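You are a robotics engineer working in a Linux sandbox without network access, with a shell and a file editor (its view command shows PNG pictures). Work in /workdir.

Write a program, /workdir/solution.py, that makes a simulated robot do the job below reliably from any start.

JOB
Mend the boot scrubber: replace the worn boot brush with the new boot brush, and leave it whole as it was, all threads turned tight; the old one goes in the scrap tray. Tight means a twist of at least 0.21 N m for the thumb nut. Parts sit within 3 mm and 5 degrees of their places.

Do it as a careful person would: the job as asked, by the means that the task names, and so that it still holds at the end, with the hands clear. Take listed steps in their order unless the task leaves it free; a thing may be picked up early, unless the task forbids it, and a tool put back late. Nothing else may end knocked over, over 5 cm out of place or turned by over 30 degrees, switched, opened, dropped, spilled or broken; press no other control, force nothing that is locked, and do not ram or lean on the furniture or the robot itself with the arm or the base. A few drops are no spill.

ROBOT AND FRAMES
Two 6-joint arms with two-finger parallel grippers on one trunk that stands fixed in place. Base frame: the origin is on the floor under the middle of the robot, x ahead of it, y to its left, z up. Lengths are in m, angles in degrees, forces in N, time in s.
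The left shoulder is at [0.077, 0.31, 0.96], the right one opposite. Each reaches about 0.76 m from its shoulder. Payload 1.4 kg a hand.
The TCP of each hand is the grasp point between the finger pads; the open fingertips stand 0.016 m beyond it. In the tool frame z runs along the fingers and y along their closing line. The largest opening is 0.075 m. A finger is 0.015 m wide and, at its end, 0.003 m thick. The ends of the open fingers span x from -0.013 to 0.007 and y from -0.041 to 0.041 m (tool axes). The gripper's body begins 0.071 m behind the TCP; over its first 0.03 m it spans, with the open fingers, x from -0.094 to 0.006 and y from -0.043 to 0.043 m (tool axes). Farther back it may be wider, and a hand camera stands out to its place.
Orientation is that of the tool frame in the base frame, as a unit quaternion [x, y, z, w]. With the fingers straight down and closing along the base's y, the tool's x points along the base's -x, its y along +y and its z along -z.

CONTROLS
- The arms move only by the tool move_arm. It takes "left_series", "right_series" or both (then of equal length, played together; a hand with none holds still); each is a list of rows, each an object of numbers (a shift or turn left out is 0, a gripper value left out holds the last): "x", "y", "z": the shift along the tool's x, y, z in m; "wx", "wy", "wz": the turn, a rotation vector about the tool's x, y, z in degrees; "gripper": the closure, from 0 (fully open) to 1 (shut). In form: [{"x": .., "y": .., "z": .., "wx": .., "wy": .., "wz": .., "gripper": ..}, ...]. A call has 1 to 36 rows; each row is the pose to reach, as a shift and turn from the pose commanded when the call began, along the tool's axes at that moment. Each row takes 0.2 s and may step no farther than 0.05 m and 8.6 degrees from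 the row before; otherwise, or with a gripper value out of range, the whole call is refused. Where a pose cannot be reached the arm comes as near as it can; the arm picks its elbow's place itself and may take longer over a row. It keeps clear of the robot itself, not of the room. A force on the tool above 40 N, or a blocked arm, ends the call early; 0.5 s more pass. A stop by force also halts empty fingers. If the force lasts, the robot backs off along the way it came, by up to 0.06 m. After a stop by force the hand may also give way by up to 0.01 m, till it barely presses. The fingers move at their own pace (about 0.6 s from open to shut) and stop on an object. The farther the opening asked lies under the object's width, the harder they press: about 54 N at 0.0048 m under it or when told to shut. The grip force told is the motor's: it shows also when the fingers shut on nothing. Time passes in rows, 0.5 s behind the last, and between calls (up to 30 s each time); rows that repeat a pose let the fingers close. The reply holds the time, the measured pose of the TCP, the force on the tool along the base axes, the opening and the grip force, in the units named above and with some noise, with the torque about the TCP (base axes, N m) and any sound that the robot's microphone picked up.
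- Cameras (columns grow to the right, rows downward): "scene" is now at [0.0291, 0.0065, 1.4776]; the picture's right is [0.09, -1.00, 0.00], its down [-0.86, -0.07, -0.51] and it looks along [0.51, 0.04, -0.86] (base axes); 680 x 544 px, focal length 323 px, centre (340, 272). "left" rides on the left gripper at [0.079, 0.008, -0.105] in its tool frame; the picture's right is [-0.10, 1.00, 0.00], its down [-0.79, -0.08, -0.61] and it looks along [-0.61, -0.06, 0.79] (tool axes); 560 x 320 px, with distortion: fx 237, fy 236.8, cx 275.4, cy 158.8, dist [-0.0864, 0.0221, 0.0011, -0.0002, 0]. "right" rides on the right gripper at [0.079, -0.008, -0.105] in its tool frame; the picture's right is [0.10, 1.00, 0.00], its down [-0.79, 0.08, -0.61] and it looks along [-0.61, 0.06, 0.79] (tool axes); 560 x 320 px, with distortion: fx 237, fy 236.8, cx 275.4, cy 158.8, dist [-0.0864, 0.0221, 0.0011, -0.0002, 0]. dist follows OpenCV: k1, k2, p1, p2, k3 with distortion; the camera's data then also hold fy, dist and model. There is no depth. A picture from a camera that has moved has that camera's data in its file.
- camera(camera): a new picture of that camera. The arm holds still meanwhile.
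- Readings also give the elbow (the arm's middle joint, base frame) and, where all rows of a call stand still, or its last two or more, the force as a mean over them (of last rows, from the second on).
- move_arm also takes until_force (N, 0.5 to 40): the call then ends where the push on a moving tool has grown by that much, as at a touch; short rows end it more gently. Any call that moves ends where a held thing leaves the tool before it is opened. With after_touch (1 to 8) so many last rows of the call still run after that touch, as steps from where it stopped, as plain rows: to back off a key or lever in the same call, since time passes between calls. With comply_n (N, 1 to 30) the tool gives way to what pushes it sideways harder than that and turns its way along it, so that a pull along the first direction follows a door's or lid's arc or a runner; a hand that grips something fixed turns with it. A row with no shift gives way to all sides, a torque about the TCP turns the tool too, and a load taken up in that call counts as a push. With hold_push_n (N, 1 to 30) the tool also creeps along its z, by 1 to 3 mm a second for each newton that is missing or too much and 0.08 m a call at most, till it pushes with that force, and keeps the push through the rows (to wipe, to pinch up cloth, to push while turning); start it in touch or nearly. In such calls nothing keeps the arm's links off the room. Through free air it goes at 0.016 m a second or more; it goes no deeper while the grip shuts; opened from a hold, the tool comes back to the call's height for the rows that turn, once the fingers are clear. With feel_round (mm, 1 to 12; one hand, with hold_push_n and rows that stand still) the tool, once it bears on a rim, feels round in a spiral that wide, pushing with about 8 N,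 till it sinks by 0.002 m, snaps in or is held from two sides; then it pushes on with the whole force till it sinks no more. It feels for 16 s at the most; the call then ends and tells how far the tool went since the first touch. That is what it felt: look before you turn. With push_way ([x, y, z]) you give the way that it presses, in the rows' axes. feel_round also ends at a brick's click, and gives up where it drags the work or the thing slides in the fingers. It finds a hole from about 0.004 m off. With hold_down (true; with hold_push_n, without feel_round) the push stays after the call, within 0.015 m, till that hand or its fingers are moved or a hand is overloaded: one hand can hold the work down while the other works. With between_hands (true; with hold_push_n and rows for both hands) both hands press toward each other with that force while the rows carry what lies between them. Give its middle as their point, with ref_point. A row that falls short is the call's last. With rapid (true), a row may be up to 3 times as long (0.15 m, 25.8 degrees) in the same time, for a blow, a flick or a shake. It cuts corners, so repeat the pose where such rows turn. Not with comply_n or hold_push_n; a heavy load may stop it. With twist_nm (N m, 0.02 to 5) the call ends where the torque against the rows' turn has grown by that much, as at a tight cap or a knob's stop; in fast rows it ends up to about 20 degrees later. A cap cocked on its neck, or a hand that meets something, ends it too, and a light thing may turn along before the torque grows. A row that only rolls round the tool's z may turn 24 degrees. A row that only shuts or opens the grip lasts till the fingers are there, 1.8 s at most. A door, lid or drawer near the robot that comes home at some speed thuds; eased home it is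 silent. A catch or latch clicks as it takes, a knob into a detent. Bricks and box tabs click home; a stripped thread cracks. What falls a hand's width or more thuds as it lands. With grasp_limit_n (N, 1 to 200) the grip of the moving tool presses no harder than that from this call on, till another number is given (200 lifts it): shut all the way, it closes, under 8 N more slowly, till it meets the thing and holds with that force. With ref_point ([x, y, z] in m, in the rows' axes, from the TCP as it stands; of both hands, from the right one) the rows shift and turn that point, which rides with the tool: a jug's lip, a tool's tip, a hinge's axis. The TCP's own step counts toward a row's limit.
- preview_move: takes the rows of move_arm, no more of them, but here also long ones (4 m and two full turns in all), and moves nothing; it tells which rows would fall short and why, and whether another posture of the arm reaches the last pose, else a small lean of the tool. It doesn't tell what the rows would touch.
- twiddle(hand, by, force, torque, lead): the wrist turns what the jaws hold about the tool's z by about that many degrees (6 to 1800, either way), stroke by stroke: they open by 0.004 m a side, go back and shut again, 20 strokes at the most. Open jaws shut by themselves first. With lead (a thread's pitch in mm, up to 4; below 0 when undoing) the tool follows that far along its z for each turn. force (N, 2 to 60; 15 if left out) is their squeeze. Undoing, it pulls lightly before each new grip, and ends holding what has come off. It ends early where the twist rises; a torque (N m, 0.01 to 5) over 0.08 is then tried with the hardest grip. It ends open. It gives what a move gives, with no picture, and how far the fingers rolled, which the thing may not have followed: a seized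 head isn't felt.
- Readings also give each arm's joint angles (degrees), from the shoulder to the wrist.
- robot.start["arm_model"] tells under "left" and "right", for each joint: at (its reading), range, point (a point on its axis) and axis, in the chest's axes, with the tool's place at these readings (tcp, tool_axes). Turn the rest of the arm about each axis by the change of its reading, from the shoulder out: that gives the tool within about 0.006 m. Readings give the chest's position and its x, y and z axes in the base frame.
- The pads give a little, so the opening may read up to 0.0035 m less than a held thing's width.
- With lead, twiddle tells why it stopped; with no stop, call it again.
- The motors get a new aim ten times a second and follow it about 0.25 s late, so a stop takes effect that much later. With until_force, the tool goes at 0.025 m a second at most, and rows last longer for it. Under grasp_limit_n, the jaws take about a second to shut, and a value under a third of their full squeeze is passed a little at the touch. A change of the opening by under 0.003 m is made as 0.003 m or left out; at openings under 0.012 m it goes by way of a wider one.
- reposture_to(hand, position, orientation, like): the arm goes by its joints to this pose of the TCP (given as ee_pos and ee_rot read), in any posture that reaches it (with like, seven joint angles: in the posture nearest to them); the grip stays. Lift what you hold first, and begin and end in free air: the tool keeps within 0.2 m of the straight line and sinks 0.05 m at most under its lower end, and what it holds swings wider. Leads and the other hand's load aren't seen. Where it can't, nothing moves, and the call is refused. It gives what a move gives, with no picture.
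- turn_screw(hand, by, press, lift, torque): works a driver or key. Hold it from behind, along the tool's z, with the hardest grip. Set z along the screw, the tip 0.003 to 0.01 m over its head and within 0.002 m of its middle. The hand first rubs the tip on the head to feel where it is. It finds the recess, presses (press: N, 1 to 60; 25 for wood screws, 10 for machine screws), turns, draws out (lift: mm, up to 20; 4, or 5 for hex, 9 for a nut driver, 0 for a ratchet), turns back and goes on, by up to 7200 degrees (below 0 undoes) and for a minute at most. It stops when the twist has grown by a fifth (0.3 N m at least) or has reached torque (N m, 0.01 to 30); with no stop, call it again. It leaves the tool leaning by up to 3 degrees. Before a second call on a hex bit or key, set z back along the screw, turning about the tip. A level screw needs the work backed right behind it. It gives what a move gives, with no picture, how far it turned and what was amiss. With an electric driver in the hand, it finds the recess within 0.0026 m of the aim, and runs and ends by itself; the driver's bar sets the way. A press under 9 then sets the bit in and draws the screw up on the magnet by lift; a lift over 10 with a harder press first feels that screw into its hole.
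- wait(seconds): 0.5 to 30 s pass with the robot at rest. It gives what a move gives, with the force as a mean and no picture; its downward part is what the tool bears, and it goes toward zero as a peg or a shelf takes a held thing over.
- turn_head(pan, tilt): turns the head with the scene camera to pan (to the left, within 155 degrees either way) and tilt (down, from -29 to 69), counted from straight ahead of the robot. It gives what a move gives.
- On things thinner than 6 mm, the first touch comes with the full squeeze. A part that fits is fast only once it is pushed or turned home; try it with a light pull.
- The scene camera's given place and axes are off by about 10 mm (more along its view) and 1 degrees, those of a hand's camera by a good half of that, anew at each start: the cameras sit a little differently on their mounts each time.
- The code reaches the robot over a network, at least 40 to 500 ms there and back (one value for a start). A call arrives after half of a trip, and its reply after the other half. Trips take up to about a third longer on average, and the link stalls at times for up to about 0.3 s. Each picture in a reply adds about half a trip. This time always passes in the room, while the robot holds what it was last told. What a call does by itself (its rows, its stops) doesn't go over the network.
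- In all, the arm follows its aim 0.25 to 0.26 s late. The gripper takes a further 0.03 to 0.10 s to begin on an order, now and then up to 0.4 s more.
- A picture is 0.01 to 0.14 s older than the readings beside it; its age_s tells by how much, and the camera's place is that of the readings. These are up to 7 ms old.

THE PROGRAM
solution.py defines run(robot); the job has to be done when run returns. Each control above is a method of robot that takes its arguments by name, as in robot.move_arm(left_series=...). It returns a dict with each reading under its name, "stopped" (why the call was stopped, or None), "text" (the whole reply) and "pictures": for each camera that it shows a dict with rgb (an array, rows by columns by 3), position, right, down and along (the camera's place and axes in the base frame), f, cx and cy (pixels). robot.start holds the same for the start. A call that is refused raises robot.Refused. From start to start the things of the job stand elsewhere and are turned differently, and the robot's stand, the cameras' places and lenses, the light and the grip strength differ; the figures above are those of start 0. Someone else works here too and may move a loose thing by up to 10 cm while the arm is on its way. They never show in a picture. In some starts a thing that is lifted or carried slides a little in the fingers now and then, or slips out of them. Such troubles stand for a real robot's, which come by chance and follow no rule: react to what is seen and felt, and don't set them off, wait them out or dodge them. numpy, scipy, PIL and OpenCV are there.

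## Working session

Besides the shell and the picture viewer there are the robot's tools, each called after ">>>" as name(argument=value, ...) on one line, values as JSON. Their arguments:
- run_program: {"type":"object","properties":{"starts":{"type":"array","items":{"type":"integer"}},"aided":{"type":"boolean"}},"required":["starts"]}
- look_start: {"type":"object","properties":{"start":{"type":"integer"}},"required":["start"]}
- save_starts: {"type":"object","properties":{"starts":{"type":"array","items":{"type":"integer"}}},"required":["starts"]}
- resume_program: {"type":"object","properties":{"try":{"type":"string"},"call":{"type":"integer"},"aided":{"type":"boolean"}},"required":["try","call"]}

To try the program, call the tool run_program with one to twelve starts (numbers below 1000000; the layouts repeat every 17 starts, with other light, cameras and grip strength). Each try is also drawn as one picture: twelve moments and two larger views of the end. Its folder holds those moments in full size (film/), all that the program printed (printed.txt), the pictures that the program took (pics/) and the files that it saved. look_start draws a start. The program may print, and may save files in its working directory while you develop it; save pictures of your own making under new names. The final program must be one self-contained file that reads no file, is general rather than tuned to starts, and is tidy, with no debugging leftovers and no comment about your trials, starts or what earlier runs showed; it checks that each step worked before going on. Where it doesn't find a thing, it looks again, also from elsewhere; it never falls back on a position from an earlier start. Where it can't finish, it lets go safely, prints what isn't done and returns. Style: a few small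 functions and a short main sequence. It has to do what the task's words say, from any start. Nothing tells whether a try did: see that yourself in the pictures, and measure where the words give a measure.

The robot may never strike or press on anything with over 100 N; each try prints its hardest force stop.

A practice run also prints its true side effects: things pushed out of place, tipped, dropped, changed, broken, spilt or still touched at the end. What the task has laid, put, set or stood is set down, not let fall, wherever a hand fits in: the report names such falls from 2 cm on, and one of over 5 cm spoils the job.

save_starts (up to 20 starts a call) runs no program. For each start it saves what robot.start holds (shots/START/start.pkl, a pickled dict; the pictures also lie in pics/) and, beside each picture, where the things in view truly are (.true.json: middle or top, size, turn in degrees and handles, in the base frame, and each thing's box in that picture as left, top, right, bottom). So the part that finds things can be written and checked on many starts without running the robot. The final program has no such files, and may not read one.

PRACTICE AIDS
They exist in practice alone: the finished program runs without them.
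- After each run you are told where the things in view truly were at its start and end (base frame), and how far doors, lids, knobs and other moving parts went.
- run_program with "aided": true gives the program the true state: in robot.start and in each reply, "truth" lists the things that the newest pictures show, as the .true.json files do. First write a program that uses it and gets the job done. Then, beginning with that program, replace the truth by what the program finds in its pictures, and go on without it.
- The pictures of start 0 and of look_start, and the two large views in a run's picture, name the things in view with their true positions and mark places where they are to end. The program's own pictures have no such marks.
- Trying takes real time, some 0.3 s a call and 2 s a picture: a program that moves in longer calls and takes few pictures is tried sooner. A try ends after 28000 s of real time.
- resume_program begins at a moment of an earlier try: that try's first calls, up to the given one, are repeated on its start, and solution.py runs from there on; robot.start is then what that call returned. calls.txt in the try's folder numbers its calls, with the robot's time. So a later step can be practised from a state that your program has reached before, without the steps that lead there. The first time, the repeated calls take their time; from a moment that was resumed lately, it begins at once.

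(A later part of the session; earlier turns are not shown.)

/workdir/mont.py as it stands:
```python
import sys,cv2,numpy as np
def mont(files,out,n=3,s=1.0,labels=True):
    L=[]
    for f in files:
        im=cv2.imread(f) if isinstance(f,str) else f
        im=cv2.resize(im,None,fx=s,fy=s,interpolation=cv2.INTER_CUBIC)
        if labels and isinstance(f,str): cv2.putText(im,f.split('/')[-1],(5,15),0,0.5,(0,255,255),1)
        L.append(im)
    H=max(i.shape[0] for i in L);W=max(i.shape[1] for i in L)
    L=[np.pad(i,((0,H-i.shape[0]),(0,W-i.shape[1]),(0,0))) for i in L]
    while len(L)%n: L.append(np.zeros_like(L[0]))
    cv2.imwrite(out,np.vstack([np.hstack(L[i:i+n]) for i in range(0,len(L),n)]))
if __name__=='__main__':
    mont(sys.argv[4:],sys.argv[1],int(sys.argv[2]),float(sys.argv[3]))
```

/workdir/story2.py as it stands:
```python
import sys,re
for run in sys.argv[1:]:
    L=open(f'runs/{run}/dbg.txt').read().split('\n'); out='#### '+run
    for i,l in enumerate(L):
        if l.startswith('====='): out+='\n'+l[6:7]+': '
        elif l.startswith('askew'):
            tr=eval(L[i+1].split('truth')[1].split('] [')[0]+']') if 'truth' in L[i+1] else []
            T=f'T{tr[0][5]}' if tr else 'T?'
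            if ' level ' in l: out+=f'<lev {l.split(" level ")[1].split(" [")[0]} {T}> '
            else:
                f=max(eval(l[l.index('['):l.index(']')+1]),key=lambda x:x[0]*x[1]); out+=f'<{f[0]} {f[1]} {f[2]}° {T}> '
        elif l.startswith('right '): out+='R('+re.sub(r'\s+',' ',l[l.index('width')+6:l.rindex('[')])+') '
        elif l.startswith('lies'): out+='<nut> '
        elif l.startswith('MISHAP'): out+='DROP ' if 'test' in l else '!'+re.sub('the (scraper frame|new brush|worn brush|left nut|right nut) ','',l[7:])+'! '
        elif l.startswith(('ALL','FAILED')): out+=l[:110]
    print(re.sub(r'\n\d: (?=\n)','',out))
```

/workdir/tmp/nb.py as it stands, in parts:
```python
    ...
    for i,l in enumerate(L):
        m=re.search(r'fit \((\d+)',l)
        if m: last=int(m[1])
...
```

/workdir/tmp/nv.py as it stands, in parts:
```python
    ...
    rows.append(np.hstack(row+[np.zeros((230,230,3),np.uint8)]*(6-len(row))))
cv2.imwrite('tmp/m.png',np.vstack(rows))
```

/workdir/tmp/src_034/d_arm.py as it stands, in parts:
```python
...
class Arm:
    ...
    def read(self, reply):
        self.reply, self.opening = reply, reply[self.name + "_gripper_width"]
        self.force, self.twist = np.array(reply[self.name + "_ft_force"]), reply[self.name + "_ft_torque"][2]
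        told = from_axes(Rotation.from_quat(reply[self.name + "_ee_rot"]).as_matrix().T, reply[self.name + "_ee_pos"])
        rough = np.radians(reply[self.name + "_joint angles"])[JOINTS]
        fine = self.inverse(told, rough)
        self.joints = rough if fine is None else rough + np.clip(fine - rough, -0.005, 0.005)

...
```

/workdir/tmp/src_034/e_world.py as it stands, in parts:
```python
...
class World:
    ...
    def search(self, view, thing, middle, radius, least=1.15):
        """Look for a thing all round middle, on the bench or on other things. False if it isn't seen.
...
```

>>> run_program(starts=[0,1,2,3,5,6,7,12], aided=true)

```text
start 0: the program ran to its end; ended at 1009 s after 455 calls; force stops 0; side effects: none; picture: runs/035_start0/film.png
truly, at the start (base frame, m): scrubber base middle [0.438, -0.03, 0.819], turned -102.0 degrees; new boot brush middle [0.424, 0.309, 0.802], turned -112.0 degrees; scraper frame middle [0.438, -0.03, 0.828], turned -102.0 degrees; thumb nut middle [0.464, 0.093, 0.828], turned -102.0 degrees; thumb nut middle [0.412, -0.152, 0.828], turned -102.0 degrees; worn boot brush middle [0.438, -0.03, 0.818], turned -102.0 degrees; scrap top [0.442, -0.294, 0.784], turned -91.0 degrees; scrap tray middle [0.442, -0.294, 0.795], turned -91.0 degrees; right bench drawer middle [0.456, -0.237, 0.662], slid to 0.0 (shut 0.0, open 0.33); middle bench drawer middle [0.456, 0.27, 0.662], slid to 0.0 (shut 0.0, open 0.33)
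truly, at the end (base frame, m): scrubber base middle [0.437, -0.03, 0.819], turned -102.0 degrees; new boot brush middle [0.419, 0.05, 0.83], turned 80.0 degrees; scraper frame middle [0.354, 0.377, 0.791], turned -104.0 degrees; thumb nut middle [0.39, 0.106, 0.807], turned -137.0 degrees; thumb nut middle [0.344, -0.138, 0.807], turned 178.0 degrees; worn boot brush middle [0.446, -0.296, 0.803], turned -1.0 degrees; scrap top [0.442, -0.294, 0.784], turned -91.0 degrees; scrap tray middle [0.442, -0.294, 0.795], turned -91.0 degrees; middle bench drawer middle [0.456, 0.27, 0.662], slid to 0.0 (shut 0.0, open 0.33); sole brush middle [0.6, -0.43, 0.797], turned -70.0 degrees; right bench drawer middle [0.456, -0.237, 0.662], slid to 0.0 (shut 0.0, open 0.33)
truly, parts that move: right bench drawer slides from 0 (shut) to 330 (open) mm: 0 at the start, 0 to 0 on the way, 0 at the end; middle bench drawer slides from 0 (shut) to 330 (open) mm: 0 at the start, 0 to 0 on the way, 0 at the end; left bench drawer slides from 0 (shut) to 330 (open) mm: 0 at the start, 0 to 0 on the way, 0 at the end; left small cupboard door turns from 0 (shut) to 112 (open) degrees: 0 at the start, 0 to 0 on the way, 0 at the end; right small cupboard door turns from 0 (shut) to 112 (open) degrees: 0 at the start, 0 to 0 on the way, 0 at the end
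Trying again: dropped for the test.
Trying again: dropped for the test.
Trying again: dropped for the test.
Trying again: the new brush lies where no hand can grip it.
Trying again: the new brush lies where no hand can grip it.
Trying again: the new brush lies where no hand can grip it.
Trying again: the new brush lies where no hand can grip it.
Trying again: the new brush lies where no hand can grip it.
Trying again: the new brush lies where no hand can grip it.
Trying again: the new brush lies where no hand can grip it.
Trying again: the new brush lies where no hand can grip it.
Trying again: the new brush lies where no hand can grip it.
FAILED fit the new brush the new brush is not in its place

start 1: the program ran to its end; ended at 1301 s after 755 calls; force stops 0; side effects: none; picture: runs/035_start1/film.png
truly, at the start (base frame, m): scrubber base middle [0.304, 0.086, 0.819], turned -95.0 degrees; new boot brush middle [0.388, 0.396, 0.802], turned 9.0 degrees; scraper frame middle [0.304, 0.086, 0.828], turned -95.0 degrees; thumb nut middle [0.314, 0.211, 0.828], turned -95.0 degrees; thumb nut middle [0.293, -0.039, 0.828], turned -95.0 degrees; worn boot brush middle [0.304, 0.086, 0.818], turned -95.0 degrees; scrap top [0.353, -0.177, 0.784], turned -87.0 degrees; sole brush middle [0.5, -0.33, 0.797], turned -70.0 degrees; scrap tray middle [0.353, -0.177, 0.795], turned -87.0 degrees; steel water bowl middle [0.68, -0.355, 0.813], turned -90.0 degrees; scrubber leaflet middle [0.599, 0.058, 0.913], turned -90.0 degrees; olive duster middle [0.556, 0.484, 0.793], its own corners [[0.618, 0.546, 0.781], [0.499, 0.525, 0.782], [0.499, 0.455, 0.782], [0.62, 0.449, 0.782]], 36% lying open; left small cupboard door middle [0.724,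 0.209, 1.002], turned to 0.0 degrees (shut 0.0, open 112.0); right small cupboard door middle [0.724, -0.069, 1.002], turned to 0.0 degrees (shut 0.0, open 112.0)
truly, at the end (base frame, m): scrubber base middle [0.303, 0.086, 0.819], turned -95.0 degrees; new boot brush middle [0.361, 0.688, 0.802], turned -77.0 degrees; scraper frame middle [0.268, 0.491, 0.791], turned -105.0 degrees; thumb nut middle [0.246, 0.215, 0.807], turned -130.0 degrees; thumb nut middle [0.226, -0.031, 0.807], turned -20.0 degrees; worn boot brush middle [0.362, -0.181, 0.803], turned -176.0 degrees; scrap top [0.354, -0.181, 0.784], turned -86.0 degrees; scrap tray middle [0.354, -0.181, 0.795], turned -86.0 degrees; sole brush middle [0.5, -0.33, 0.797], turned -70.0 degrees; olive duster middle [0.556, 0.484, 0.793], its own corners [[0.618, 0.546, 0.781], [0.499, 0.525, 0.782], [0.499, 0.455, 0.782], [0.62, 0.449, 0.782]], 36% lying open; scrubber leaflet middle [0.599, 0.058, 0.913], turned -90.0 degrees
truly, parts that move: left small cupboard door turns from 0 (shut) to 112 (open) degrees: 0 at the start, 0 to 0 on the way, 0 at the end; right small cupboard door turns from 0 (shut) to 112 (open) degrees: 0 at the start, 0 to 0 on the way, 0 at the end; right bench drawer slides from 0 (shut) to 330 (open) mm: 0 at the start, 0 to 0 on the way, 0 at the end; middle bench drawer slides from 0 (shut) to 330 (open) mm: 0 at the start, 0 to 0 on the way, 0 at the end
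Trying again: the right nut met something.
Trying again: the right nut is not in the fingers.
Trying again: the right nut met something.
Trying again: the right nut is not in the fingers.
Trying again: the right hand met something.
Trying again: the right hand met something.
Trying again: dropped for the test.
Trying again: dropped for the test.
Trying again: dropped for the test.
Trying again: the new brush lies where no hand can grip it.
Trying again: the new brush lies where no hand can grip it.
Trying again: the new brush met something.
Trying again: the new brush lies where no hand can grip it.
Trying again: the new brush lies where no hand can grip it.
Trying again: the new brush lies where no hand can grip it.
Trying again: the new brush lies where no hand can grip it.
Trying again: neither arm can bring the new brush to its place.
Trying again: neither arm can bring the new brush to its place.
FAILED fit the new brush the new brush is not in its place

start 2: the program ran to its end; ended at 1086 s after 623 calls; force stops 3, the hardest at 46 N; side effects: none; picture: runs/035_start2/film.png
truly, at the start (base frame, m): scrubber base middle [0.399, 0.114, 0.819], turned -91.0 degrees; new boot brush middle [0.426, 0.403, 0.802], turned 35.0 degrees; scraper frame middle [0.399, 0.114, 0.828], turned -91.0 degrees; thumb nut middle [0.402, 0.239, 0.828], turned -91.0 degrees; thumb nut middle [0.396, -0.011, 0.828], turned -91.0 degrees; worn boot brush middle [0.399, 0.114, 0.818], turned -91.0 degrees; scrap top [0.37, -0.197, 0.784], turned -84.0 degrees; scrap tray middle [0.37, -0.197, 0.795], turned -84.0 degrees; sole brush middle [0.55, -0.33, 0.797], turned -70.0 degrees; right bench drawer middle [0.406, -0.137, 0.662], slid to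 0.0 (shut 0.0, open 0.33); steel water bowl middle [0.73, -0.355, 0.813], turned -90.0 degrees; scrubber leaflet middle [0.645, 0.079, 0.913], turned -88.0 degrees; middle bench drawer middle [0.406, 0.37, 0.662], slid to 0.0 (shut 0.0, open 0.33); olive duster middle [0.606, 0.484, 0.793], its own corners [[0.668, 0.546, 0.781], [0.549, 0.525, 0.782], [0.549, 0.455, 0.782], [0.67, 0.449, 0.782]], 36% lying open
truly, at the end (base frame, m): scrubber base middle [0.4, 0.114, 0.819], turned -92.0 degrees; new boot brush middle [0.392, 0.168, 0.828], turned -63.0 degrees; scraper frame middle [0.309, 0.45, 0.791], turned -102.0 degrees; thumb nut middle [0.326, 0.243, 0.807], turned -107.0 degrees; thumb nut middle [0.328, -0.006, 0.807], turned -13.0 degrees; worn boot brush middle [0.381, -0.196, 0.803], turned 5.0 degrees; scrap top [0.37, -0.197, 0.784], turned -84.0 degrees; scrap tray middle [0.37, -0.197, 0.795], turned -84.0 degrees; sole brush middle [0.55, -0.33, 0.797], turned -70.0 degrees; middle bench drawer middle [0.406, 0.37, 0.662], slid to 0.0 (shut 0.0, open 0.33); right bench drawer middle [0.406, -0.137, 0.662], slid to 0.0 (shut 0.0, open 0.33)
truly, parts that move: right bench drawer slides from 0 (shut) to 330 (open) mm: 0 at the start, 0 to 0 on the way, 0 at the end; middle bench drawer slides from 0 (shut) to 330 (open) mm: 0 at the start, 0 to 0 on the way, 0 at the end; left small cupboard door turns from 0 (shut) to 112 (open) degrees: 0 at the start, 0 to 0 on the way, 0 at the end; right small cupboard door turns from 0 (shut) to 112 (open) degrees: 0 at the start, 0 to 0 on the way, 0 at the end; left bench drawer slides from 0 (shut) to 330 (open) mm: 0 at the start, 0 to 0 on the way, 0 at the end
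Trying again: dropped for the test.
Trying again: dropped for the test.
Trying again: the worn brush met something.
Trying again: the worn brush has moved.
Trying again: dropped for the test.
Trying again: the new brush is not in the fingers.
Trying again: the new brush is not in the fingers.
FAILED fit the new brush the scrubber is nowhere to be seen

start 3: the program ran to its end; ended at 790 s after 368 calls; force stops 0; side effects: none; picture: runs/035_start3/film.png
truly, at the start (base frame, m): scrubber base middle [0.452, 0.017, 0.819], turned -87.0 degrees; new boot brush middle [0.511, 0.273, 0.802], turned 10.0 degrees; scraper frame middle [0.452, 0.017, 0.828], turned -87.0 degrees; thumb nut middle [0.444, 0.142, 0.828], turned -87.0 degrees; thumb nut middle [0.459, -0.108, 0.828], turned -87.0 degrees; worn boot brush middle [0.452, 0.017, 0.818], turned -87.0 degrees; scrap top [0.432, -0.292, 0.784], turned -89.0 degrees; scrap tray middle [0.432, -0.292, 0.795], turned -89.0 degrees; right bench drawer middle [0.456, -0.237, 0.662], slid to 0.0 (shut 0.0, open 0.33); scrubber leaflet middle [0.69, -0.092, 0.913], turned -87.0 degrees; middle bench drawer middle [0.456, 0.27, 0.662], slid to 0.0 (shut 0.0, open 0.33)
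truly, at the end (base frame, m): scrubber base middle [0.452, 0.017, 0.819], turned -87.0 degrees; new boot brush middle [0.511, 0.273, 0.802], turned 10.0 degrees; scraper frame middle [0.354, 0.361, 0.791], turned -89.0 degrees; thumb nut middle [0.377, 0.137, 0.807], turned -120.0 degrees; thumb nut middle [0.391, -0.112, 0.807], turned -165.0 degrees; worn boot brush middle [0.434, -0.068, 0.836], turned -95.0 degrees; scrap top [0.432, -0.292, 0.784], turned -89.0 degrees; scrap tray middle [0.432, -0.292, 0.795], turned -89.0 degrees; right bench drawer middle [0.456, -0.237, 0.662], slid to 0.0 (shut 0.0, open 0.33); sole brush middle [0.6, -0.43, 0.797], turned -70.0 degrees; middle bench drawer middle [0.456, 0.27, 0.662], slid to 0.0 (shut 0.0, open 0.33)
truly, parts that move: right bench drawer slides from 0 (shut) to 330 (open) mm: 0 at the start, 0 to 0 on the way, 0 at the end; middle bench drawer slides from 0 (shut) to 330 (open) mm: 0 at the start, 0 to 0 on the way, 0 at the end; left bench drawer slides from 0 (shut) to 330 (open) mm: 0 at the start, 0 to 0 on the way, 0 at the end; left small cupboard door turns from 0 (shut) to 112 (open) degrees: 0 at the start, 0 to 0 on the way, 0 at the end; right small cupboard door turns from 0 (shut) to 112 (open) degrees: 0 at the start, 0 to 0 on the way, 0 at the end
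Trying again: dropped for the test.
Trying again: dropped for the test.
Trying again: the worn brush lies where no hand can grip it.
Trying again: the worn brush lies where no hand can grip it.
Trying again: the worn brush lies where no hand can grip it.
Trying again: the worn brush lies where no hand can grip it.
Trying again: the worn brush lies where no hand can grip it.
Trying again: the worn brush lies where no hand can grip it.
Trying again: the worn brush lies where no hand can grip it.
Trying again: the worn brush lies where no hand can grip it.
Trying again: the worn brush lies where no hand can grip it.
FAILED put the worn brush in the scrap tray the worn brush is not in its place

start 5: the program ran to its end; ended at 1524 s after 724 calls; force stops 0; side effects: none; picture: runs/035_start5/film.png
truly, at the start (base frame, m): scrubber base middle [0.428, 0.099, 0.819], turned -100.0 degrees; new boot brush middle [0.454, 0.406, 0.802], turned 123.0 degrees; scraper frame middle [0.428, 0.099, 0.828], turned -100.0 degrees; thumb nut middle [0.449, 0.222, 0.828], turned -100.0 degrees; thumb nut middle [0.407, -0.024, 0.828], turned -100.0 degrees; worn boot brush middle [0.428, 0.099, 0.818], turned -100.0 degrees; scrap top [0.457, -0.183, 0.784], turned -89.0 degrees; scrap tray middle [0.457, -0.183, 0.795], turned -89.0 degrees; middle bench drawer middle [0.456, 0.37, 0.662], slid to 0.0 (shut 0.0, open 0.33); right bench drawer middle [0.456, -0.137, 0.662], slid to 0.0 (shut 0.0, open 0.33); scrubber leaflet middle [0.684, 0.122, 0.913], turned -92.0 degrees
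truly, at the end (base frame, m): scrubber base middle [0.428, 0.099, 0.819], turned -100.0 degrees; new boot brush middle [0.428, 0.098, 0.821], turned 80.0 degrees; scraper frame middle [0.428, 0.098, 0.828], turned -100.0 degrees; thumb nut middle [0.38, 0.232, 0.807], turned -134.0 degrees; thumb nut middle [0.339, -0.013, 0.807], turned -45.0 degrees; worn boot brush middle [0.463, -0.185, 0.803], turned 1.0 degrees; scrap top [0.457, -0.183, 0.784], turned -89.0 degrees; scrap tray middle [0.457, -0.183, 0.795], turned -89.0 degrees; sole brush middle [0.6, -0.33, 0.797], turned -70.0 degrees; middle bench drawer middle [0.456, 0.37, 0.662], slid to 0.0 (shut 0.0, open 0.33)
truly, parts that move: middle bench drawer slides from 0 (shut) to 330 (open) mm: 0 at the start, 0 to 0 on the way, 0 at the end; right bench drawer slides from 0 (shut) to 330 (open) mm: 0 at the start, 0 to 0 on the way, 0 at the end; left small cupboard door turns from 0 (shut) to 112 (open) degrees: 0 at the start, 0 to 0 on the way, 0 at the end; right small cupboard door turns from 0 (shut) to 112 (open) degrees: 0 at the start, 0 to 0 on the way, 0 at the end; left bench drawer slides from 0 (shut) to 330 (open) mm: 0 at the start, 0 to 0 on the way, 0 at the end
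Trying again: dropped for the test.
Trying again: dropped for the test.
Trying again: neither arm can bring the worn brush to its place.
Trying again: dropped for the test.
Trying again: dropped for the test.
Trying again: the scraper frame does not lie in its place.
Trying again: the scraper frame does not go into its place.

start 6: the program ran to its end; ended at 1294 s after 607 calls; force stops 0; side effects: none; picture: runs/035_start6/film.png
truly, at the start (base frame, m): scrubber base middle [0.396, 0.043, 0.819], turned -97.0 degrees; new boot brush middle [0.345, 0.279, 0.802], turned -168.0 degrees; scraper frame middle [0.396, 0.043, 0.828], turned -97.0 degrees; thumb nut middle [0.411, 0.167, 0.828], turned -97.0 degrees; thumb nut middle [0.381, -0.081, 0.828], turned -97.0 degrees; worn boot brush middle [0.396, 0.043, 0.818], turned -97.0 degrees; scrap top [0.387, -0.246, 0.784], turned -89.0 degrees; scrap tray middle [0.387, -0.246, 0.795], turned -89.0 degrees; right bench drawer middle [0.406, -0.187, 0.662], slid to 0.0 (shut 0.0, open 0.33); scrubber leaflet middle [0.649, -0.012, 0.913], turned -89.0 degrees; middle bench drawer middle [0.406, 0.32, 0.662], slid to 0.0 (shut 0.0, open 0.33)
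truly, at the end (base frame, m): scrubber base middle [0.396, 0.043, 0.819], turned -97.0 degrees; new boot brush middle [0.345, 0.279, 0.802], turned -168.0 degrees; scraper frame middle [0.319, 0.494, 0.791], turned 90.0 degrees; thumb nut middle [0.34, 0.177, 0.807], turned -131.0 degrees; thumb nut middle [0.31, -0.074, 0.807], turned -178.0 degrees; worn boot brush middle [0.372, -0.356, 0.803], turned -178.0 degrees; scrap top [0.387, -0.246, 0.784], turned -89.0 degrees; scrap tray middle [0.387, -0.246, 0.795], turned -89.0 degrees; sole brush middle [0.55, -0.38, 0.797], turned -70.0 degrees; middle bench drawer middle [0.406, 0.32, 0.662], slid to 0.0 (shut 0.0, open 0.33); right bench drawer middle [0.406, -0.187, 0.662], slid to 0.0 (shut 0.0, open 0.33); olive duster middle [0.606, 0.434, 0.793], its own corners [[0.668, 0.496, 0.781], [0.549, 0.475, 0.782], [0.549, 0.404, 0.782], [0.67, 0.399, 0.782]], 36% lying open
truly, parts that move: right bench drawer slides from 0 (shut) to 330 (open) mm: 0 at the start, 0 to 0 on the way, 0 at the end; middle bench drawer slides from 0 (shut) to 330 (open) mm: 0 at the start, 0 to 0 on the way, 0 at the end; left small cupboard door turns from 0 (shut) to 112 (open) degrees: 0 at the start, 0 to 0 on the way, 0 at the end; right small cupboard door turns from 0 (shut) to 112 (open) degrees: 0 at the start, 0 to 0 on the way, 0 at the end; left bench drawer slides from 0 (shut) to 330 (open) mm: 0 at the start, 0 to 0 on the way, 0 at the end
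Trying again: dropped for the test.
Trying again: the scraper frame met something.
Trying again: the scraper frame met something.
Trying again: the scraper frame met something.
Trying again: the scraper frame met something.
Trying again: the scraper frame met something.
Trying again: the scraper frame met something.
Trying again: the scraper frame met something.
Trying again: dropped for the test.
Trying again: the worn brush is not where it was.
FAILED put the worn brush in the scrap tray the worn brush is nowhere to be seen

start 7: the program ran to its end; ended at 1014 s after 399 calls; force stops 0; side effects: none; picture: runs/035_start7/film.png
truly, at the start (base frame, m): scrubber base middle [0.452, 0.057, 0.819], turned -84.0 degrees; new boot brush middle [0.506, 0.345, 0.802], turned 76.0 degrees; scraper frame middle [0.452, 0.057, 0.828], turned -84.0 degrees; thumb nut middle [0.438, 0.181, 0.828], turned -84.0 degrees; thumb nut middle [0.465, -0.068, 0.828], turned -84.0 degrees; worn boot brush middle [0.452, 0.057, 0.818], turned -84.0 degrees; scrap top [0.415, -0.213, 0.784], turned -88.0 degrees; scrap tray middle [0.415, -0.213, 0.795], turned -88.0 degrees; middle bench drawer middle [0.456, 0.37, 0.662], slid to 0.0 (shut 0.0, open 0.33); right bench drawer middle [0.456, -0.137, 0.662], slid to 0.0 (shut 0.0, open 0.33); scrubber leaflet middle [0.685, -0.027, 0.913], turned -90.0 degrees
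truly, at the end (base frame, m): scrubber base middle [0.452, 0.057, 0.819], turned -84.0 degrees; new boot brush middle [0.506, 0.345, 0.802], turned 76.0 degrees; scraper frame middle [0.368, 0.407, 0.791], turned -92.0 degrees; thumb nut middle [0.37, 0.173, 0.807], turned -99.0 degrees; thumb nut middle [0.397, -0.072, 0.807], turned -127.0 degrees; worn boot brush middle [0.441, -0.006, 0.836], turned -98.0 degrees; scrap top [0.415, -0.213, 0.784], turned -88.0 degrees; scrap tray middle [0.415, -0.213, 0.795], turned -88.0 degrees; middle bench drawer middle [0.456, 0.37, 0.662], slid to 0.0 (shut 0.0, open 0.33); sole brush middle [0.6, -0.33, 0.797], turned -70.0 degrees
truly, parts that move: middle bench drawer slides from 0 (shut) to 330 (open) mm: 0 at the start, 0 to 0 on the way, 0 at the end; right bench drawer slides from 0 (shut) to 330 (open) mm: 0 at the start, 0 to 0 on the way, 0 at the end; left small cupboard door turns from 0 (shut) to 112 (open) degrees: 0 at the start, 0 to 0 on the way, 0 at the end; right small cupboard door turns from 0 (shut) to 112 (open) degrees: 0 at the start, 0 to 0 on the way, 0 at the end; left bench drawer slides from 0 (shut) to 330 (open) mm: 0 at the start, 0 to 0 on the way, 0 at the end
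Trying again: dropped for the test.
Trying again: dropped for the test.
Trying again: the worn brush lies where no hand can grip it.
Trying again: the worn brush lies where no hand can grip it.
Trying again: the worn brush lies where no hand can grip it.
Trying again: the worn brush lies where no hand can grip it.
Trying again: the worn brush lies where no hand can grip it.
Trying again: the worn brush lies where no hand can grip it.
Trying again: the worn brush lies where no hand can grip it.
Trying again: the worn brush lies where no hand can grip it.
Trying again: the worn brush lies where no hand can grip it.
FAILED put the worn brush in the scrap tray the worn brush is not in its place

start 12: the program ran to its end; ended at 1556 s after 620 calls; force stops 0; side effects: none; picture: runs/035_start12/film.png
truly, at the start (base frame, m): scrubber base middle [0.438, 0.026, 0.819], turned -99.0 degrees; new boot brush middle [0.456, 0.346, 0.802], turned 14.0 degrees; scraper frame middle [0.438, 0.026, 0.828], turned -99.0 degrees; thumb nut middle [0.458, 0.149, 0.828], turned -99.0 degrees; thumb nut middle [0.417, -0.097, 0.828], turned -99.0 degrees; worn boot brush middle [0.438, 0.026, 0.818], turned -99.0 degrees; scrap top [0.425, -0.279, 0.784], turned -92.0 degrees; scrap tray middle [0.425, -0.279, 0.795], turned -92.0 degrees; right bench drawer middle [0.456, -0.187, 0.662], slid to 0.0 (shut 0.0, open 0.33); middle bench drawer middle [0.456, 0.32, 0.662], slid to 0.0 (shut 0.0, open 0.33); scrubber leaflet middle [0.692, -0.004, 0.913], turned -91.0 degrees
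truly, at the end (base frame, m): scrubber base middle [0.438, 0.026, 0.819], turned -99.0 degrees; new boot brush middle [0.456, 0.346, 0.802], turned 14.0 degrees; scraper frame middle [0.389, 0.56, 0.791], turned -76.0 degrees; thumb nut middle [0.391, 0.159, 0.807], turned -116.0 degrees; thumb nut middle [0.351, -0.086, 0.807], turned 167.0 degrees; worn boot brush middle [0.405, -0.49, 0.803], turned 164.0 degrees; scrap top [0.425, -0.279, 0.784], turned -92.0 degrees; scrap tray middle [0.425, -0.279, 0.795], turned -92.0 degrees; middle bench drawer middle [0.456, 0.32, 0.662], slid to 0.0 (shut 0.0, open 0.33); sole brush middle [0.6, -0.38, 0.797], turned -70.0 degrees; right bench drawer middle [0.456, -0.187, 0.662], slid to 0.0 (shut 0.0, open 0.33)
truly, parts that move: right bench drawer slides from 0 (shut) to 330 (open) mm: 0 at the start, 0 to 0 on the way, 0 at the end; middle bench drawer slides from 0 (shut) to 330 (open) mm: 0 at the start, 0 to 0 on the way, 0 at the end; left small cupboard door turns from 0 (shut) to 112 (open) degrees: 0 at the start, 0 to 0 on the way, 0 at the end; right small cupboard door turns from 0 (shut) to 112 (open) degrees: 0 at the start, 0 to 0 on the way, 0 at the end; left bench drawer slides from 0 (shut) to 330 (open) mm: 0 at the start, 0 to 0 on the way, 0 at the end
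Trying again: dropped for the test.
Trying again: dropped for the test.
Trying again: the worn brush is not where it was.
Trying again: the worn brush has moved.
Trying again: the worn brush has moved.
Trying again: the worn brush has moved.
Trying again: the worn brush has moved.
Trying again: the worn brush has moved.
Trying again: the worn brush is not in the fingers.
FAILED put the worn brush in the scrap tray the worn brush is nowhere to be seen
```

```bash
cd /workdir; python story2.py 035_start{0,1,2,3,5,6,7,12} | cut -c1-900
```

```text
#### 035_start0
3: DROP <1.2 0.41 8° T52> <3.8 0.76 52° T52> R(0.003 [-78.4 -15. 15. ] roll -5 slants 9 45 ) <lev 0.98 1 T0> 
4: DROP <12.4 0.85 2° T2> 
5: DROP <5.4 0.97 23° T24> !lies where no hand can grip it! <lev 0.45 1 T24> <7.2 0.97 23° T24> !lies where no hand can grip it! <lev 0.46 1 T24> <6.0 0.98 23° T24> !lies where no hand can grip it! <9.5 0.98 23° T24> !lies where no hand can grip it! <lev 0.47 0 T24> <7.6 0.98 23° T24> !lies where no hand can grip it! <lev 0.46 1 T24> <8.4 0.97 23° T24> !lies where no hand can grip it! <lev 0.47 1 T24> <7.6 0.97 23° T24> !lies where no hand can grip it! <lev 0.46 1 T24> <6.9 0.98 23° T24> !lies where no hand can grip it! <7.3 0.97 23° T24> !lies where no hand can grip it! FAILED 5 fit the new brush Failed('the new brush is not in its place') Traceback (most recent call last):
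#### 035_start1
2: !met something! <nut> !is not in the fingers! <nut> !met something! <nut> !is not in the fingers! <nut> <nut> !the right hand met something! <nut> !the right hand met something! <nut> 
3: DROP <12.2 0.96 23° T22> R(0.06 [60. 0. 0.] roll 0 slants 23 0 ) <lev 0.99 1 T0> 
4: DROP <11.4 0.85 9° T9> R(0.052 [-60. 0. 11.] roll 0 slants 13 10 ) <lev 0.99 1 T0> 
5: DROP <8.1 0.46 20° T40> <7.8 0.51 36° T40> !lies where no hand can grip it! <6.4 0.65 125° T40> !lies where no hand can grip it! <5.9 0.66 151° T40> R(0.052 [ 0. 0. 11.] roll -135 slants 32 46 ) !met something! <7.9 0.82 123° T121> !lies where no hand can grip it! <9.3 0.85 123° T121> !lies where no hand can grip it! <7.8 0.85 122° T121> !lies where no hand can grip it! <8.8 0.8 122° T121> !lies where no hand can grip it! <9.0 0.59 179° T121> R(0.052 [-30. 0. 11.] roll -145 slants 31 45 ) <lev 0.96 1 T0> !neither arm can bring to its place! <lev 0.99 1 T0> !neither arm can bring to its place! FAILED 5 fit the new brush Failed('the new brush is not in its place') Traceback (most recent call last):
#### 035_start2
3: DROP <11.5 0.9 48° T48> R(0.003 [-78.4 -15. 15. ] roll 0 slants 38 10 ) <lev 0.99 1 T0> 
4: DROP <11.6 0.85 11° T13> R(0.052 [ 0. 0. 11.] roll 0 slants 11 0 ) <lev 0.78 0 T0> <4.7 0.79 1° T0> !met something! <10.5 0.76 112° T113> R(0.039 [ 0. 0. 19.5] roll 45 slants 22 45 ) <4.7 1.0 112° T113> R(0.039 [ 0. 0. 19.5] roll 45 slants 22 45 ) <3.9 1.0 112° T113> R(0.039 [ 0. 0. 19.5] roll 45 slants 22 45 ) <lev 1.0 1 T0> !has moved! <lev 0.97 1 T0> 
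5: DROP <6.7 0.4 24° T94> <6.2 0.54 17° T94> R(0.052 [-60. 0. 11.] roll 0 slants 17 0 ) !is not in the fingers! <5.9 0.52 71° T109> R(0.043 [ 0. 0. 21.5] roll 45 slants 22 46 ) !is not in the fingers! FAILED 5 fit the new brush Failed('the scrubber is nowhere to be seen') Traceback (most recent call last):
#### 035_start3
3: DROP <11.4 0.91 15° T15> R(0.06 [-30. 0. 0.] roll 0 slants 15 0 ) <lev 0.98 1 T0> 
4: DROP <11.8 0.82 47° T46> !lies where no hand can grip it! <lev 0.58 0 T46> <13.0 0.84 46° T46> !lies where no hand can grip it! <lev 0.55 1 T46> <12.1 0.83 46° T46> !lies where no hand can grip it! <15.8 0.68 32° T46> !lies where no hand can grip it! <lev 0.57 0 T46> <13.2 0.82 47° T46> !lies where no hand can grip it! <lev 0.57 0 T46> <14.2 0.81 45° T46> !lies where no hand can grip it! <lev 0.56 1 T46> <13.8 0.81 46° T46> !lies where no hand can grip it! <lev 0.56 0 T46> <11.9 0.8 133° T46> !lies where no hand can grip it! <lev 0.59 1 T46> <11.8 0.71 29° T46> !lies where no hand can grip it! FAILED 4 put the worn brush in the scrap tray Failed('the worn brush is not in its place') Traceback (most rec
#### 035_start5
3: DROP <1.3 0.09 29° T62> <2.2 0.65 62° T62> R(0.003 [-78.4 -15. 15. ] roll -15 slants 3 45 ) <lev 0.98 0 T0> 
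4: DROP <13.4 0.83 11° T13> R(0.052 [ 0. 0. 11.] roll 0 slants 11 0 ) <lev 0.98 0 T0> !neither arm can bring to its place! <lev 0.98 0 T0> 
5: DROP <lev 1.0 0 T0> 
6: DROP <7.3 0.69 57° T57> R(0.003 [-78.4 -15. 15. ] roll 0 slants 37 20 ) <lev 0.99 1 T0> !does not lie in its place! <9.6 0.57 1° T0> !does not go into its place! <lev 0.98 0 T0> ALL DONE
#### 035_start6
3: DROP <11.9 0.87 48° T48> R(0.003 [78.4 0. 15. ] roll 0 slants 38 10 ) !met something! <10.4 0.88 48° T48> R(0.003 [78.4 0. 15. ] roll 0 slants 38 10 ) !met something! <11.2 0.87 48° T48> R(0.003 [ 78.4 -15. 15. ] roll 0 slants 38 10 ) !met something! <11.1 0.86 47° T48> R(0.003 [ 78.4 -15. 15. ] roll 0 slants 37 10 ) !met something! <11.8 0.86 48° T48> R(0.003 [ 78.4 -15. 15. ] roll 0 slants 37 10 ) !met something! <10.6 0.85 48° T48> R(0.003 [ 78.4 -15. 15. ] roll 0 slants 38 10 ) !met something! <10.6 0.87 48° T48> R(0.003 [ 78.4 -15. 15. ] roll 0 slants 38 10 ) !met something! <10.4 0.87 47° T48> R(0.003 [ 78.4 -15. 15. ] roll 0 slants 37 10 ) <lev 0.99 1 T0> 
4: DROP <lev 0.85 1 T84> !is not where it was! <9.0 0.7 84° T84> R(0.039 [-30. 0. 19.5] roll -50 slants 19 44 ) <0.1 0.98 114° T113> <-0.3 0.18 65° T113> <1.5 0.34 102° T113> FAILED 4 put the worn brush in the scrap tray Failed('the worn brush is nowhere to be seen') Traceback (most r
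#### 035_start7
3: DROP <7.2 0.88 45° T46> R(0.06 [-60. 0. 0.] roll 0 slants 45 0 ) <lev 0.99 1 T0> 
4: DROP <12.6 0.8 34° T36> !lies where no hand can grip it! <13.0 0.78 35° T36> !lies where no hand can grip it! <lev 0.59 2 T36> <11.9 0.77 37° T36> !lies where no hand can grip it! <lev 0.57 1 T36> <15.9 0.76 34° T36> !lies where no hand can grip it! <lev 0.59 2 T36> <12.8 0.79 37° T36> !lies where no hand can grip it! <lev 0.56 2 T36> <13.6 0.77 37° T36> !lies where no hand can grip it! <12.7 0.8 36° T36> !lies where no hand can grip it! <lev 0.61 2 T36> <11.7 0.79 144° T36> !lies where no hand can grip it! <12.1 0.77 34° T36> !lies where no hand can grip it! FAILED 4 put the worn brush in the scrap tray Failed('the worn brush is not in its place') Traceback (most rec
#### 035_start12
3: DROP <13.4 0.9 23° T24> R(0.003 [-78.4 -15. 15. ] roll 0 slants 23 0 ) <lev 0.99 1 T0> 
4: DROP <10.3 0.81 99° T98> R(0.039 [ 0. 0. 19.5] roll 45 slants 14 46 ) <-0.6 0.0 80° T113> <0.0 0.25 79° T113> <lev 0.77 2 T113> <-0.6 0.1 110° T113> !is not where it was! <-1.0 0.01 80° T113> <-0.3 0.18 60° T113> <lev 0.75 2 T113> <-0.5 0.07 84° T113> !has moved! <-1.1 0.0 139° T113> <-0.2 0.08 55° T113> <-0.7 0.05 81° T113> !has moved! <-0.6 0.0 81° T113> <-0.1 0.05 59° T113> <-0.8 0.03 98° T113> !has moved! <-1.2 0.0 66° T113> <-0.1 0.15 35° T113> <lev 0.78 2 T113> <-0.6 0.06 82° T113> !has moved! <-1.0 0.0 70° T113> <-0.4 0.11 72° T113> <-0.7 0.04 91° T113> !has moved! <-1.2 0.0 59° T113> <-0.7 0.12 105° T113> <lev 0.81 2 T113> !is not in the fingers! <lev 0.43 0 T113> <-0.3 0.07 71° T113> <-0.7 0.03 58° T113> <lev 0.76 2 T113> <-0.5 0.14 77° T113> FAILED 4 put the worn brush in the scrap tray Failed('the worn brush is nowhere to be seen') Traceback (most r
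```

```bash
cd /workdir && cat drops.py | head -30; python drops.py 17 | cut -c1-170 | tail -45
```

```text
import glob,re,sys
for f in sorted(glob.glob('runs/0*/dbg.txt')):
    run=f.split('/')[1]
    if int(run[:3])<int(sys.argv[1]) or int(run[:3]) in (24,25,26,27,28,29,30,31): continue
    L=open(f).read().split('\n'); step=''
    for i,l in enumerate(L):
        if l.startswith('===== '): step=l[6:8]
        if 'held thing left' in l:
            m=re.search(r' t(\S+) . n (\d+).*row (\d+)',l); mis=next((x for x in L[i:i+8] if x.startswith('MISHAP')),''); 
            key='scraper f' if 'frame' in mis else 'new boot ' if 'new' in mis else 'worn boot' if 'worn' in mis else 'thumb nut'
            k=next((j for j in range(i,len(L)) if L[j].startswith('MISHAP')),i)
            tr=[t for t in re.findall(r"\('%s'[^)]*\)"%key,L[k+1])]; b=re.findall(r"\('scrubber '[^)]*\)",L[k+1])
            g=next((j for j in range(i-1,0,-1) if re.search(r' w (\S+) g (\S+)',L[j]) and float(re.search(r' g (\S+)',L[j])[1])<5),0)
            t0=float(re.search(r' t([\d.]+) ',L[g])[1]) if g else 0
            print(run,step,'held %.0fs'%(float(m[1])-t0),'row',m[3],'/',m[2],*[t.replace("'","") for t in tr],'base',b and b[0][14:-4],'OK' if any(x.startswith('ALL DONE') for x in L) else 'FAIL')
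021_start35 5  held 1s row 1 / 23 (new boot , 362, 393, 804, 21.0, 1) base 303, 86, 819, -95.0 OK
021_start40 4  held 7s row 7 / 19 (worn boot, 392, -15, 842, -100.0, 15) base 396, 43, 819, -97.0 OK
021_start49 6  held 3s row 3 / 11 (scraper f, 529, 554, 791, -44.0, 0) base 532, 142, 819, -104.0 OK
022_start47 8  held 4s row 6 / 6 (thumb nut, 493, 145, 828, 126.0, 0) (thumb nut, 458, -105, 807, -11.0, 0) base 511, 21, 819, -82.0 OK
023_start58 5  held 4s row 7 / 11 (new boot , 509, 341, 802, 78.0, 0) base 452, 57, 819, -84.0 OK
023_start60 2  held 10s row 10 / 11 (thumb nut, 376, 93, 807, -141.0, 0) (thumb nut, 343, -151, 807, -74.0, 0) base 423, -39, 819, -99.0 FAIL
023_start65 2  held 10s row 9 / 18 (thumb nut, 242, 58, 807, -110.0, 0) (thumb nut, 284, -176, 807, -153.0, 180) base 333, -50, 819, -77.0 FAIL
032_start67 7  held 1s row 1 / 7 (thumb nut, 355, 52, 807, -156.0, 0) (thumb nut, 294, -187, 807, 176.0, 0) base 390, -82, 819, -104.0 OK
032_start68 5  held 3s row 6 / 12 (new boot , 419, 308, 804, -111.0, 0) base 438, -30, 819, -102.0 OK
032_start68 6  held 3s row 4 / 12 (scraper f, 357, 384, 791, -103.0, 0) base 438, -30, 819, -102.0 OK
032_start70 6  held 9s row 13 / 13 (scraper f, 434, 125, 830, -88.0, 57) base 399, 114, 819, -91.0 FAIL
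032_start72 1  held 3s row 6 / 12 (thumb nut, 527, 187, 836, -64.0, 0) (thumb nut, 486, -59, 828, -100.0, 0) base 506, 64, 819, -100.0 FAIL
032_start72 1  held 4s row 8 / 19 (thumb nut, 526, 188, 835, -153.0, 0) (thumb nut, 486, -59, 828, -99.0, 0) base 506, 64, 819, -99.0 FAIL
032_start72 1  held 21s row 3 / 6 (thumb nut, 186, 917, 22, 178.0, 180) (thumb nut, -49, 831, 30, -116.0, 180) base 68, 874, 39, -160.0,  FAIL
032_start75 2  held 10s row 12 / 19 (thumb nut, 372, 172, 807, -100.0, 0) (thumb nut, 425, -72, 811, -83.0, 47) base 452, 57, 819, -84.0 FAIL
032_start75 6  held 8s row 13 / 13 (scraper f, 444, 142, 833, -89.0, 17) base 452, 57, 819, -84.0 FAIL
032_start76 3  held 4s row 7 / 7 (scraper f, 513, 36, 828, -96.0, 0) base 513, 36, 819, -96.0 OK
032_start76 6  held 8s row 6 / 19 (scraper f, 492, 427, 791, -61.0, 0) base 513, 36, 819, -96.0 OK
034_start75  held 4s row 7 / 12 (scraper f, 370, 393, 791, -78.0, 0) base 452, 57, 819, -84.0 FAIL
035_start1 2  held 24s row 8 / 8 (thumb nut, 246, 215, 807, -130.0, 0) (thumb nut, 231, -58, 811, 9.0, 47) base 303, 86, 819, -95.0 FAIL
035_start1 2  held 3s row 6 / 9 (thumb nut, 246, 215, 807, -130.0, 0) (thumb nut, 231, -58, 811, 9.0, 47) base 303, 86, 819, -95.0 FAIL
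035_start1 2  held 4s row 8 / 11 (thumb nut, 246, 215, 807, -130.0, 0) (thumb nut, 264, -342, 792, -39.0, 47) base 303, 86, 819, -95.0 FAIL
```

```bash
cd /workdir && cat > askpic.py <<'F'
"""askpic.py RUN:k ... -> the three final fits of the k-th askew result"""
import sys,re,subprocess
files=[]
for a in sys.argv[1:]:
    run,k=a.split(':'); L=open(f'runs/{run}/dbg.txt').read().split('\n')
    idx=[i for i,l in enumerate(L) if l.startswith('askew') and ' level ' not in l]; i=idx[int(k)]
    f=eval(L[i][L[i].index('['):L[i].index(']')+1]); b=max(range(4),key=lambda j:f[j][0]*f[j][1])
    looks=[int(re.search(r'fit \((\d+)',l)[1]) for l in L[:i] if l.startswith('look')][-36:]
    ns=looks[9*b+6:9*b+9]; print(a,L[i][:140],L[i+1][:120],ns)
    files+=[f'runs/{run}/fits/{n:03d}.jpg' for n in ns]
subprocess.run(['python','mont.py','tmp/m.png','3','0.55']+files)
F
python askpic.py 035_start0:3 035_start3:1 035_start7:1 035_start1:2
```

```text
035_start0:3 askew new brush [(5.4, 0.97, 23), (5.4, 0.97, 23), (1.1, 0.41, 112), (1.4, 0.52, 121)] [425.05  44.44 810.25]     truth [('new boot ', 419, 50, 830, 80.0, 24)] [('scrubber ', 437, -30, 819, -102.0, 0)] [308, 309, 310]
035_start3:1 askew worn brush [(11.8, 0.82, 47), (11.9, 0.8, 133), (11.8, 0.82, 47), (12.1, 0.67, 164)] [447.22 -75.02 822.25]     truth [('worn boot', 434, -68, 836, -95.0, 46)] [('scrubber ', 452, 17, 819, -87.0, 0)] [206, 207, 208]
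035_start7:1 askew worn brush [(12.8, 0.77, 38), (12.6, 0.8, 34), (12.8, 0.78, 38), (13.5, 0.62, 168)] [460.81   6.71 821.54]     truth [('worn boot', 441, -6, 836, -98.0, 36)] [('scrubber ', 452, 57, 819, -84.0, 0)] [217, 218, 219]
035_start1:2 askew new brush [(8.1, 0.45, 20), (8.1, 0.46, 20), (7.9, 0.44, 19), (6.4, 0.54, 115)] [356.28 168.66 815.85]     truth [('new boot ', 347, 166, 833, -96.0, 40)] [('scrubber ', 303, 86, 819, -95.0, 0)] [881, 882, 883]
```

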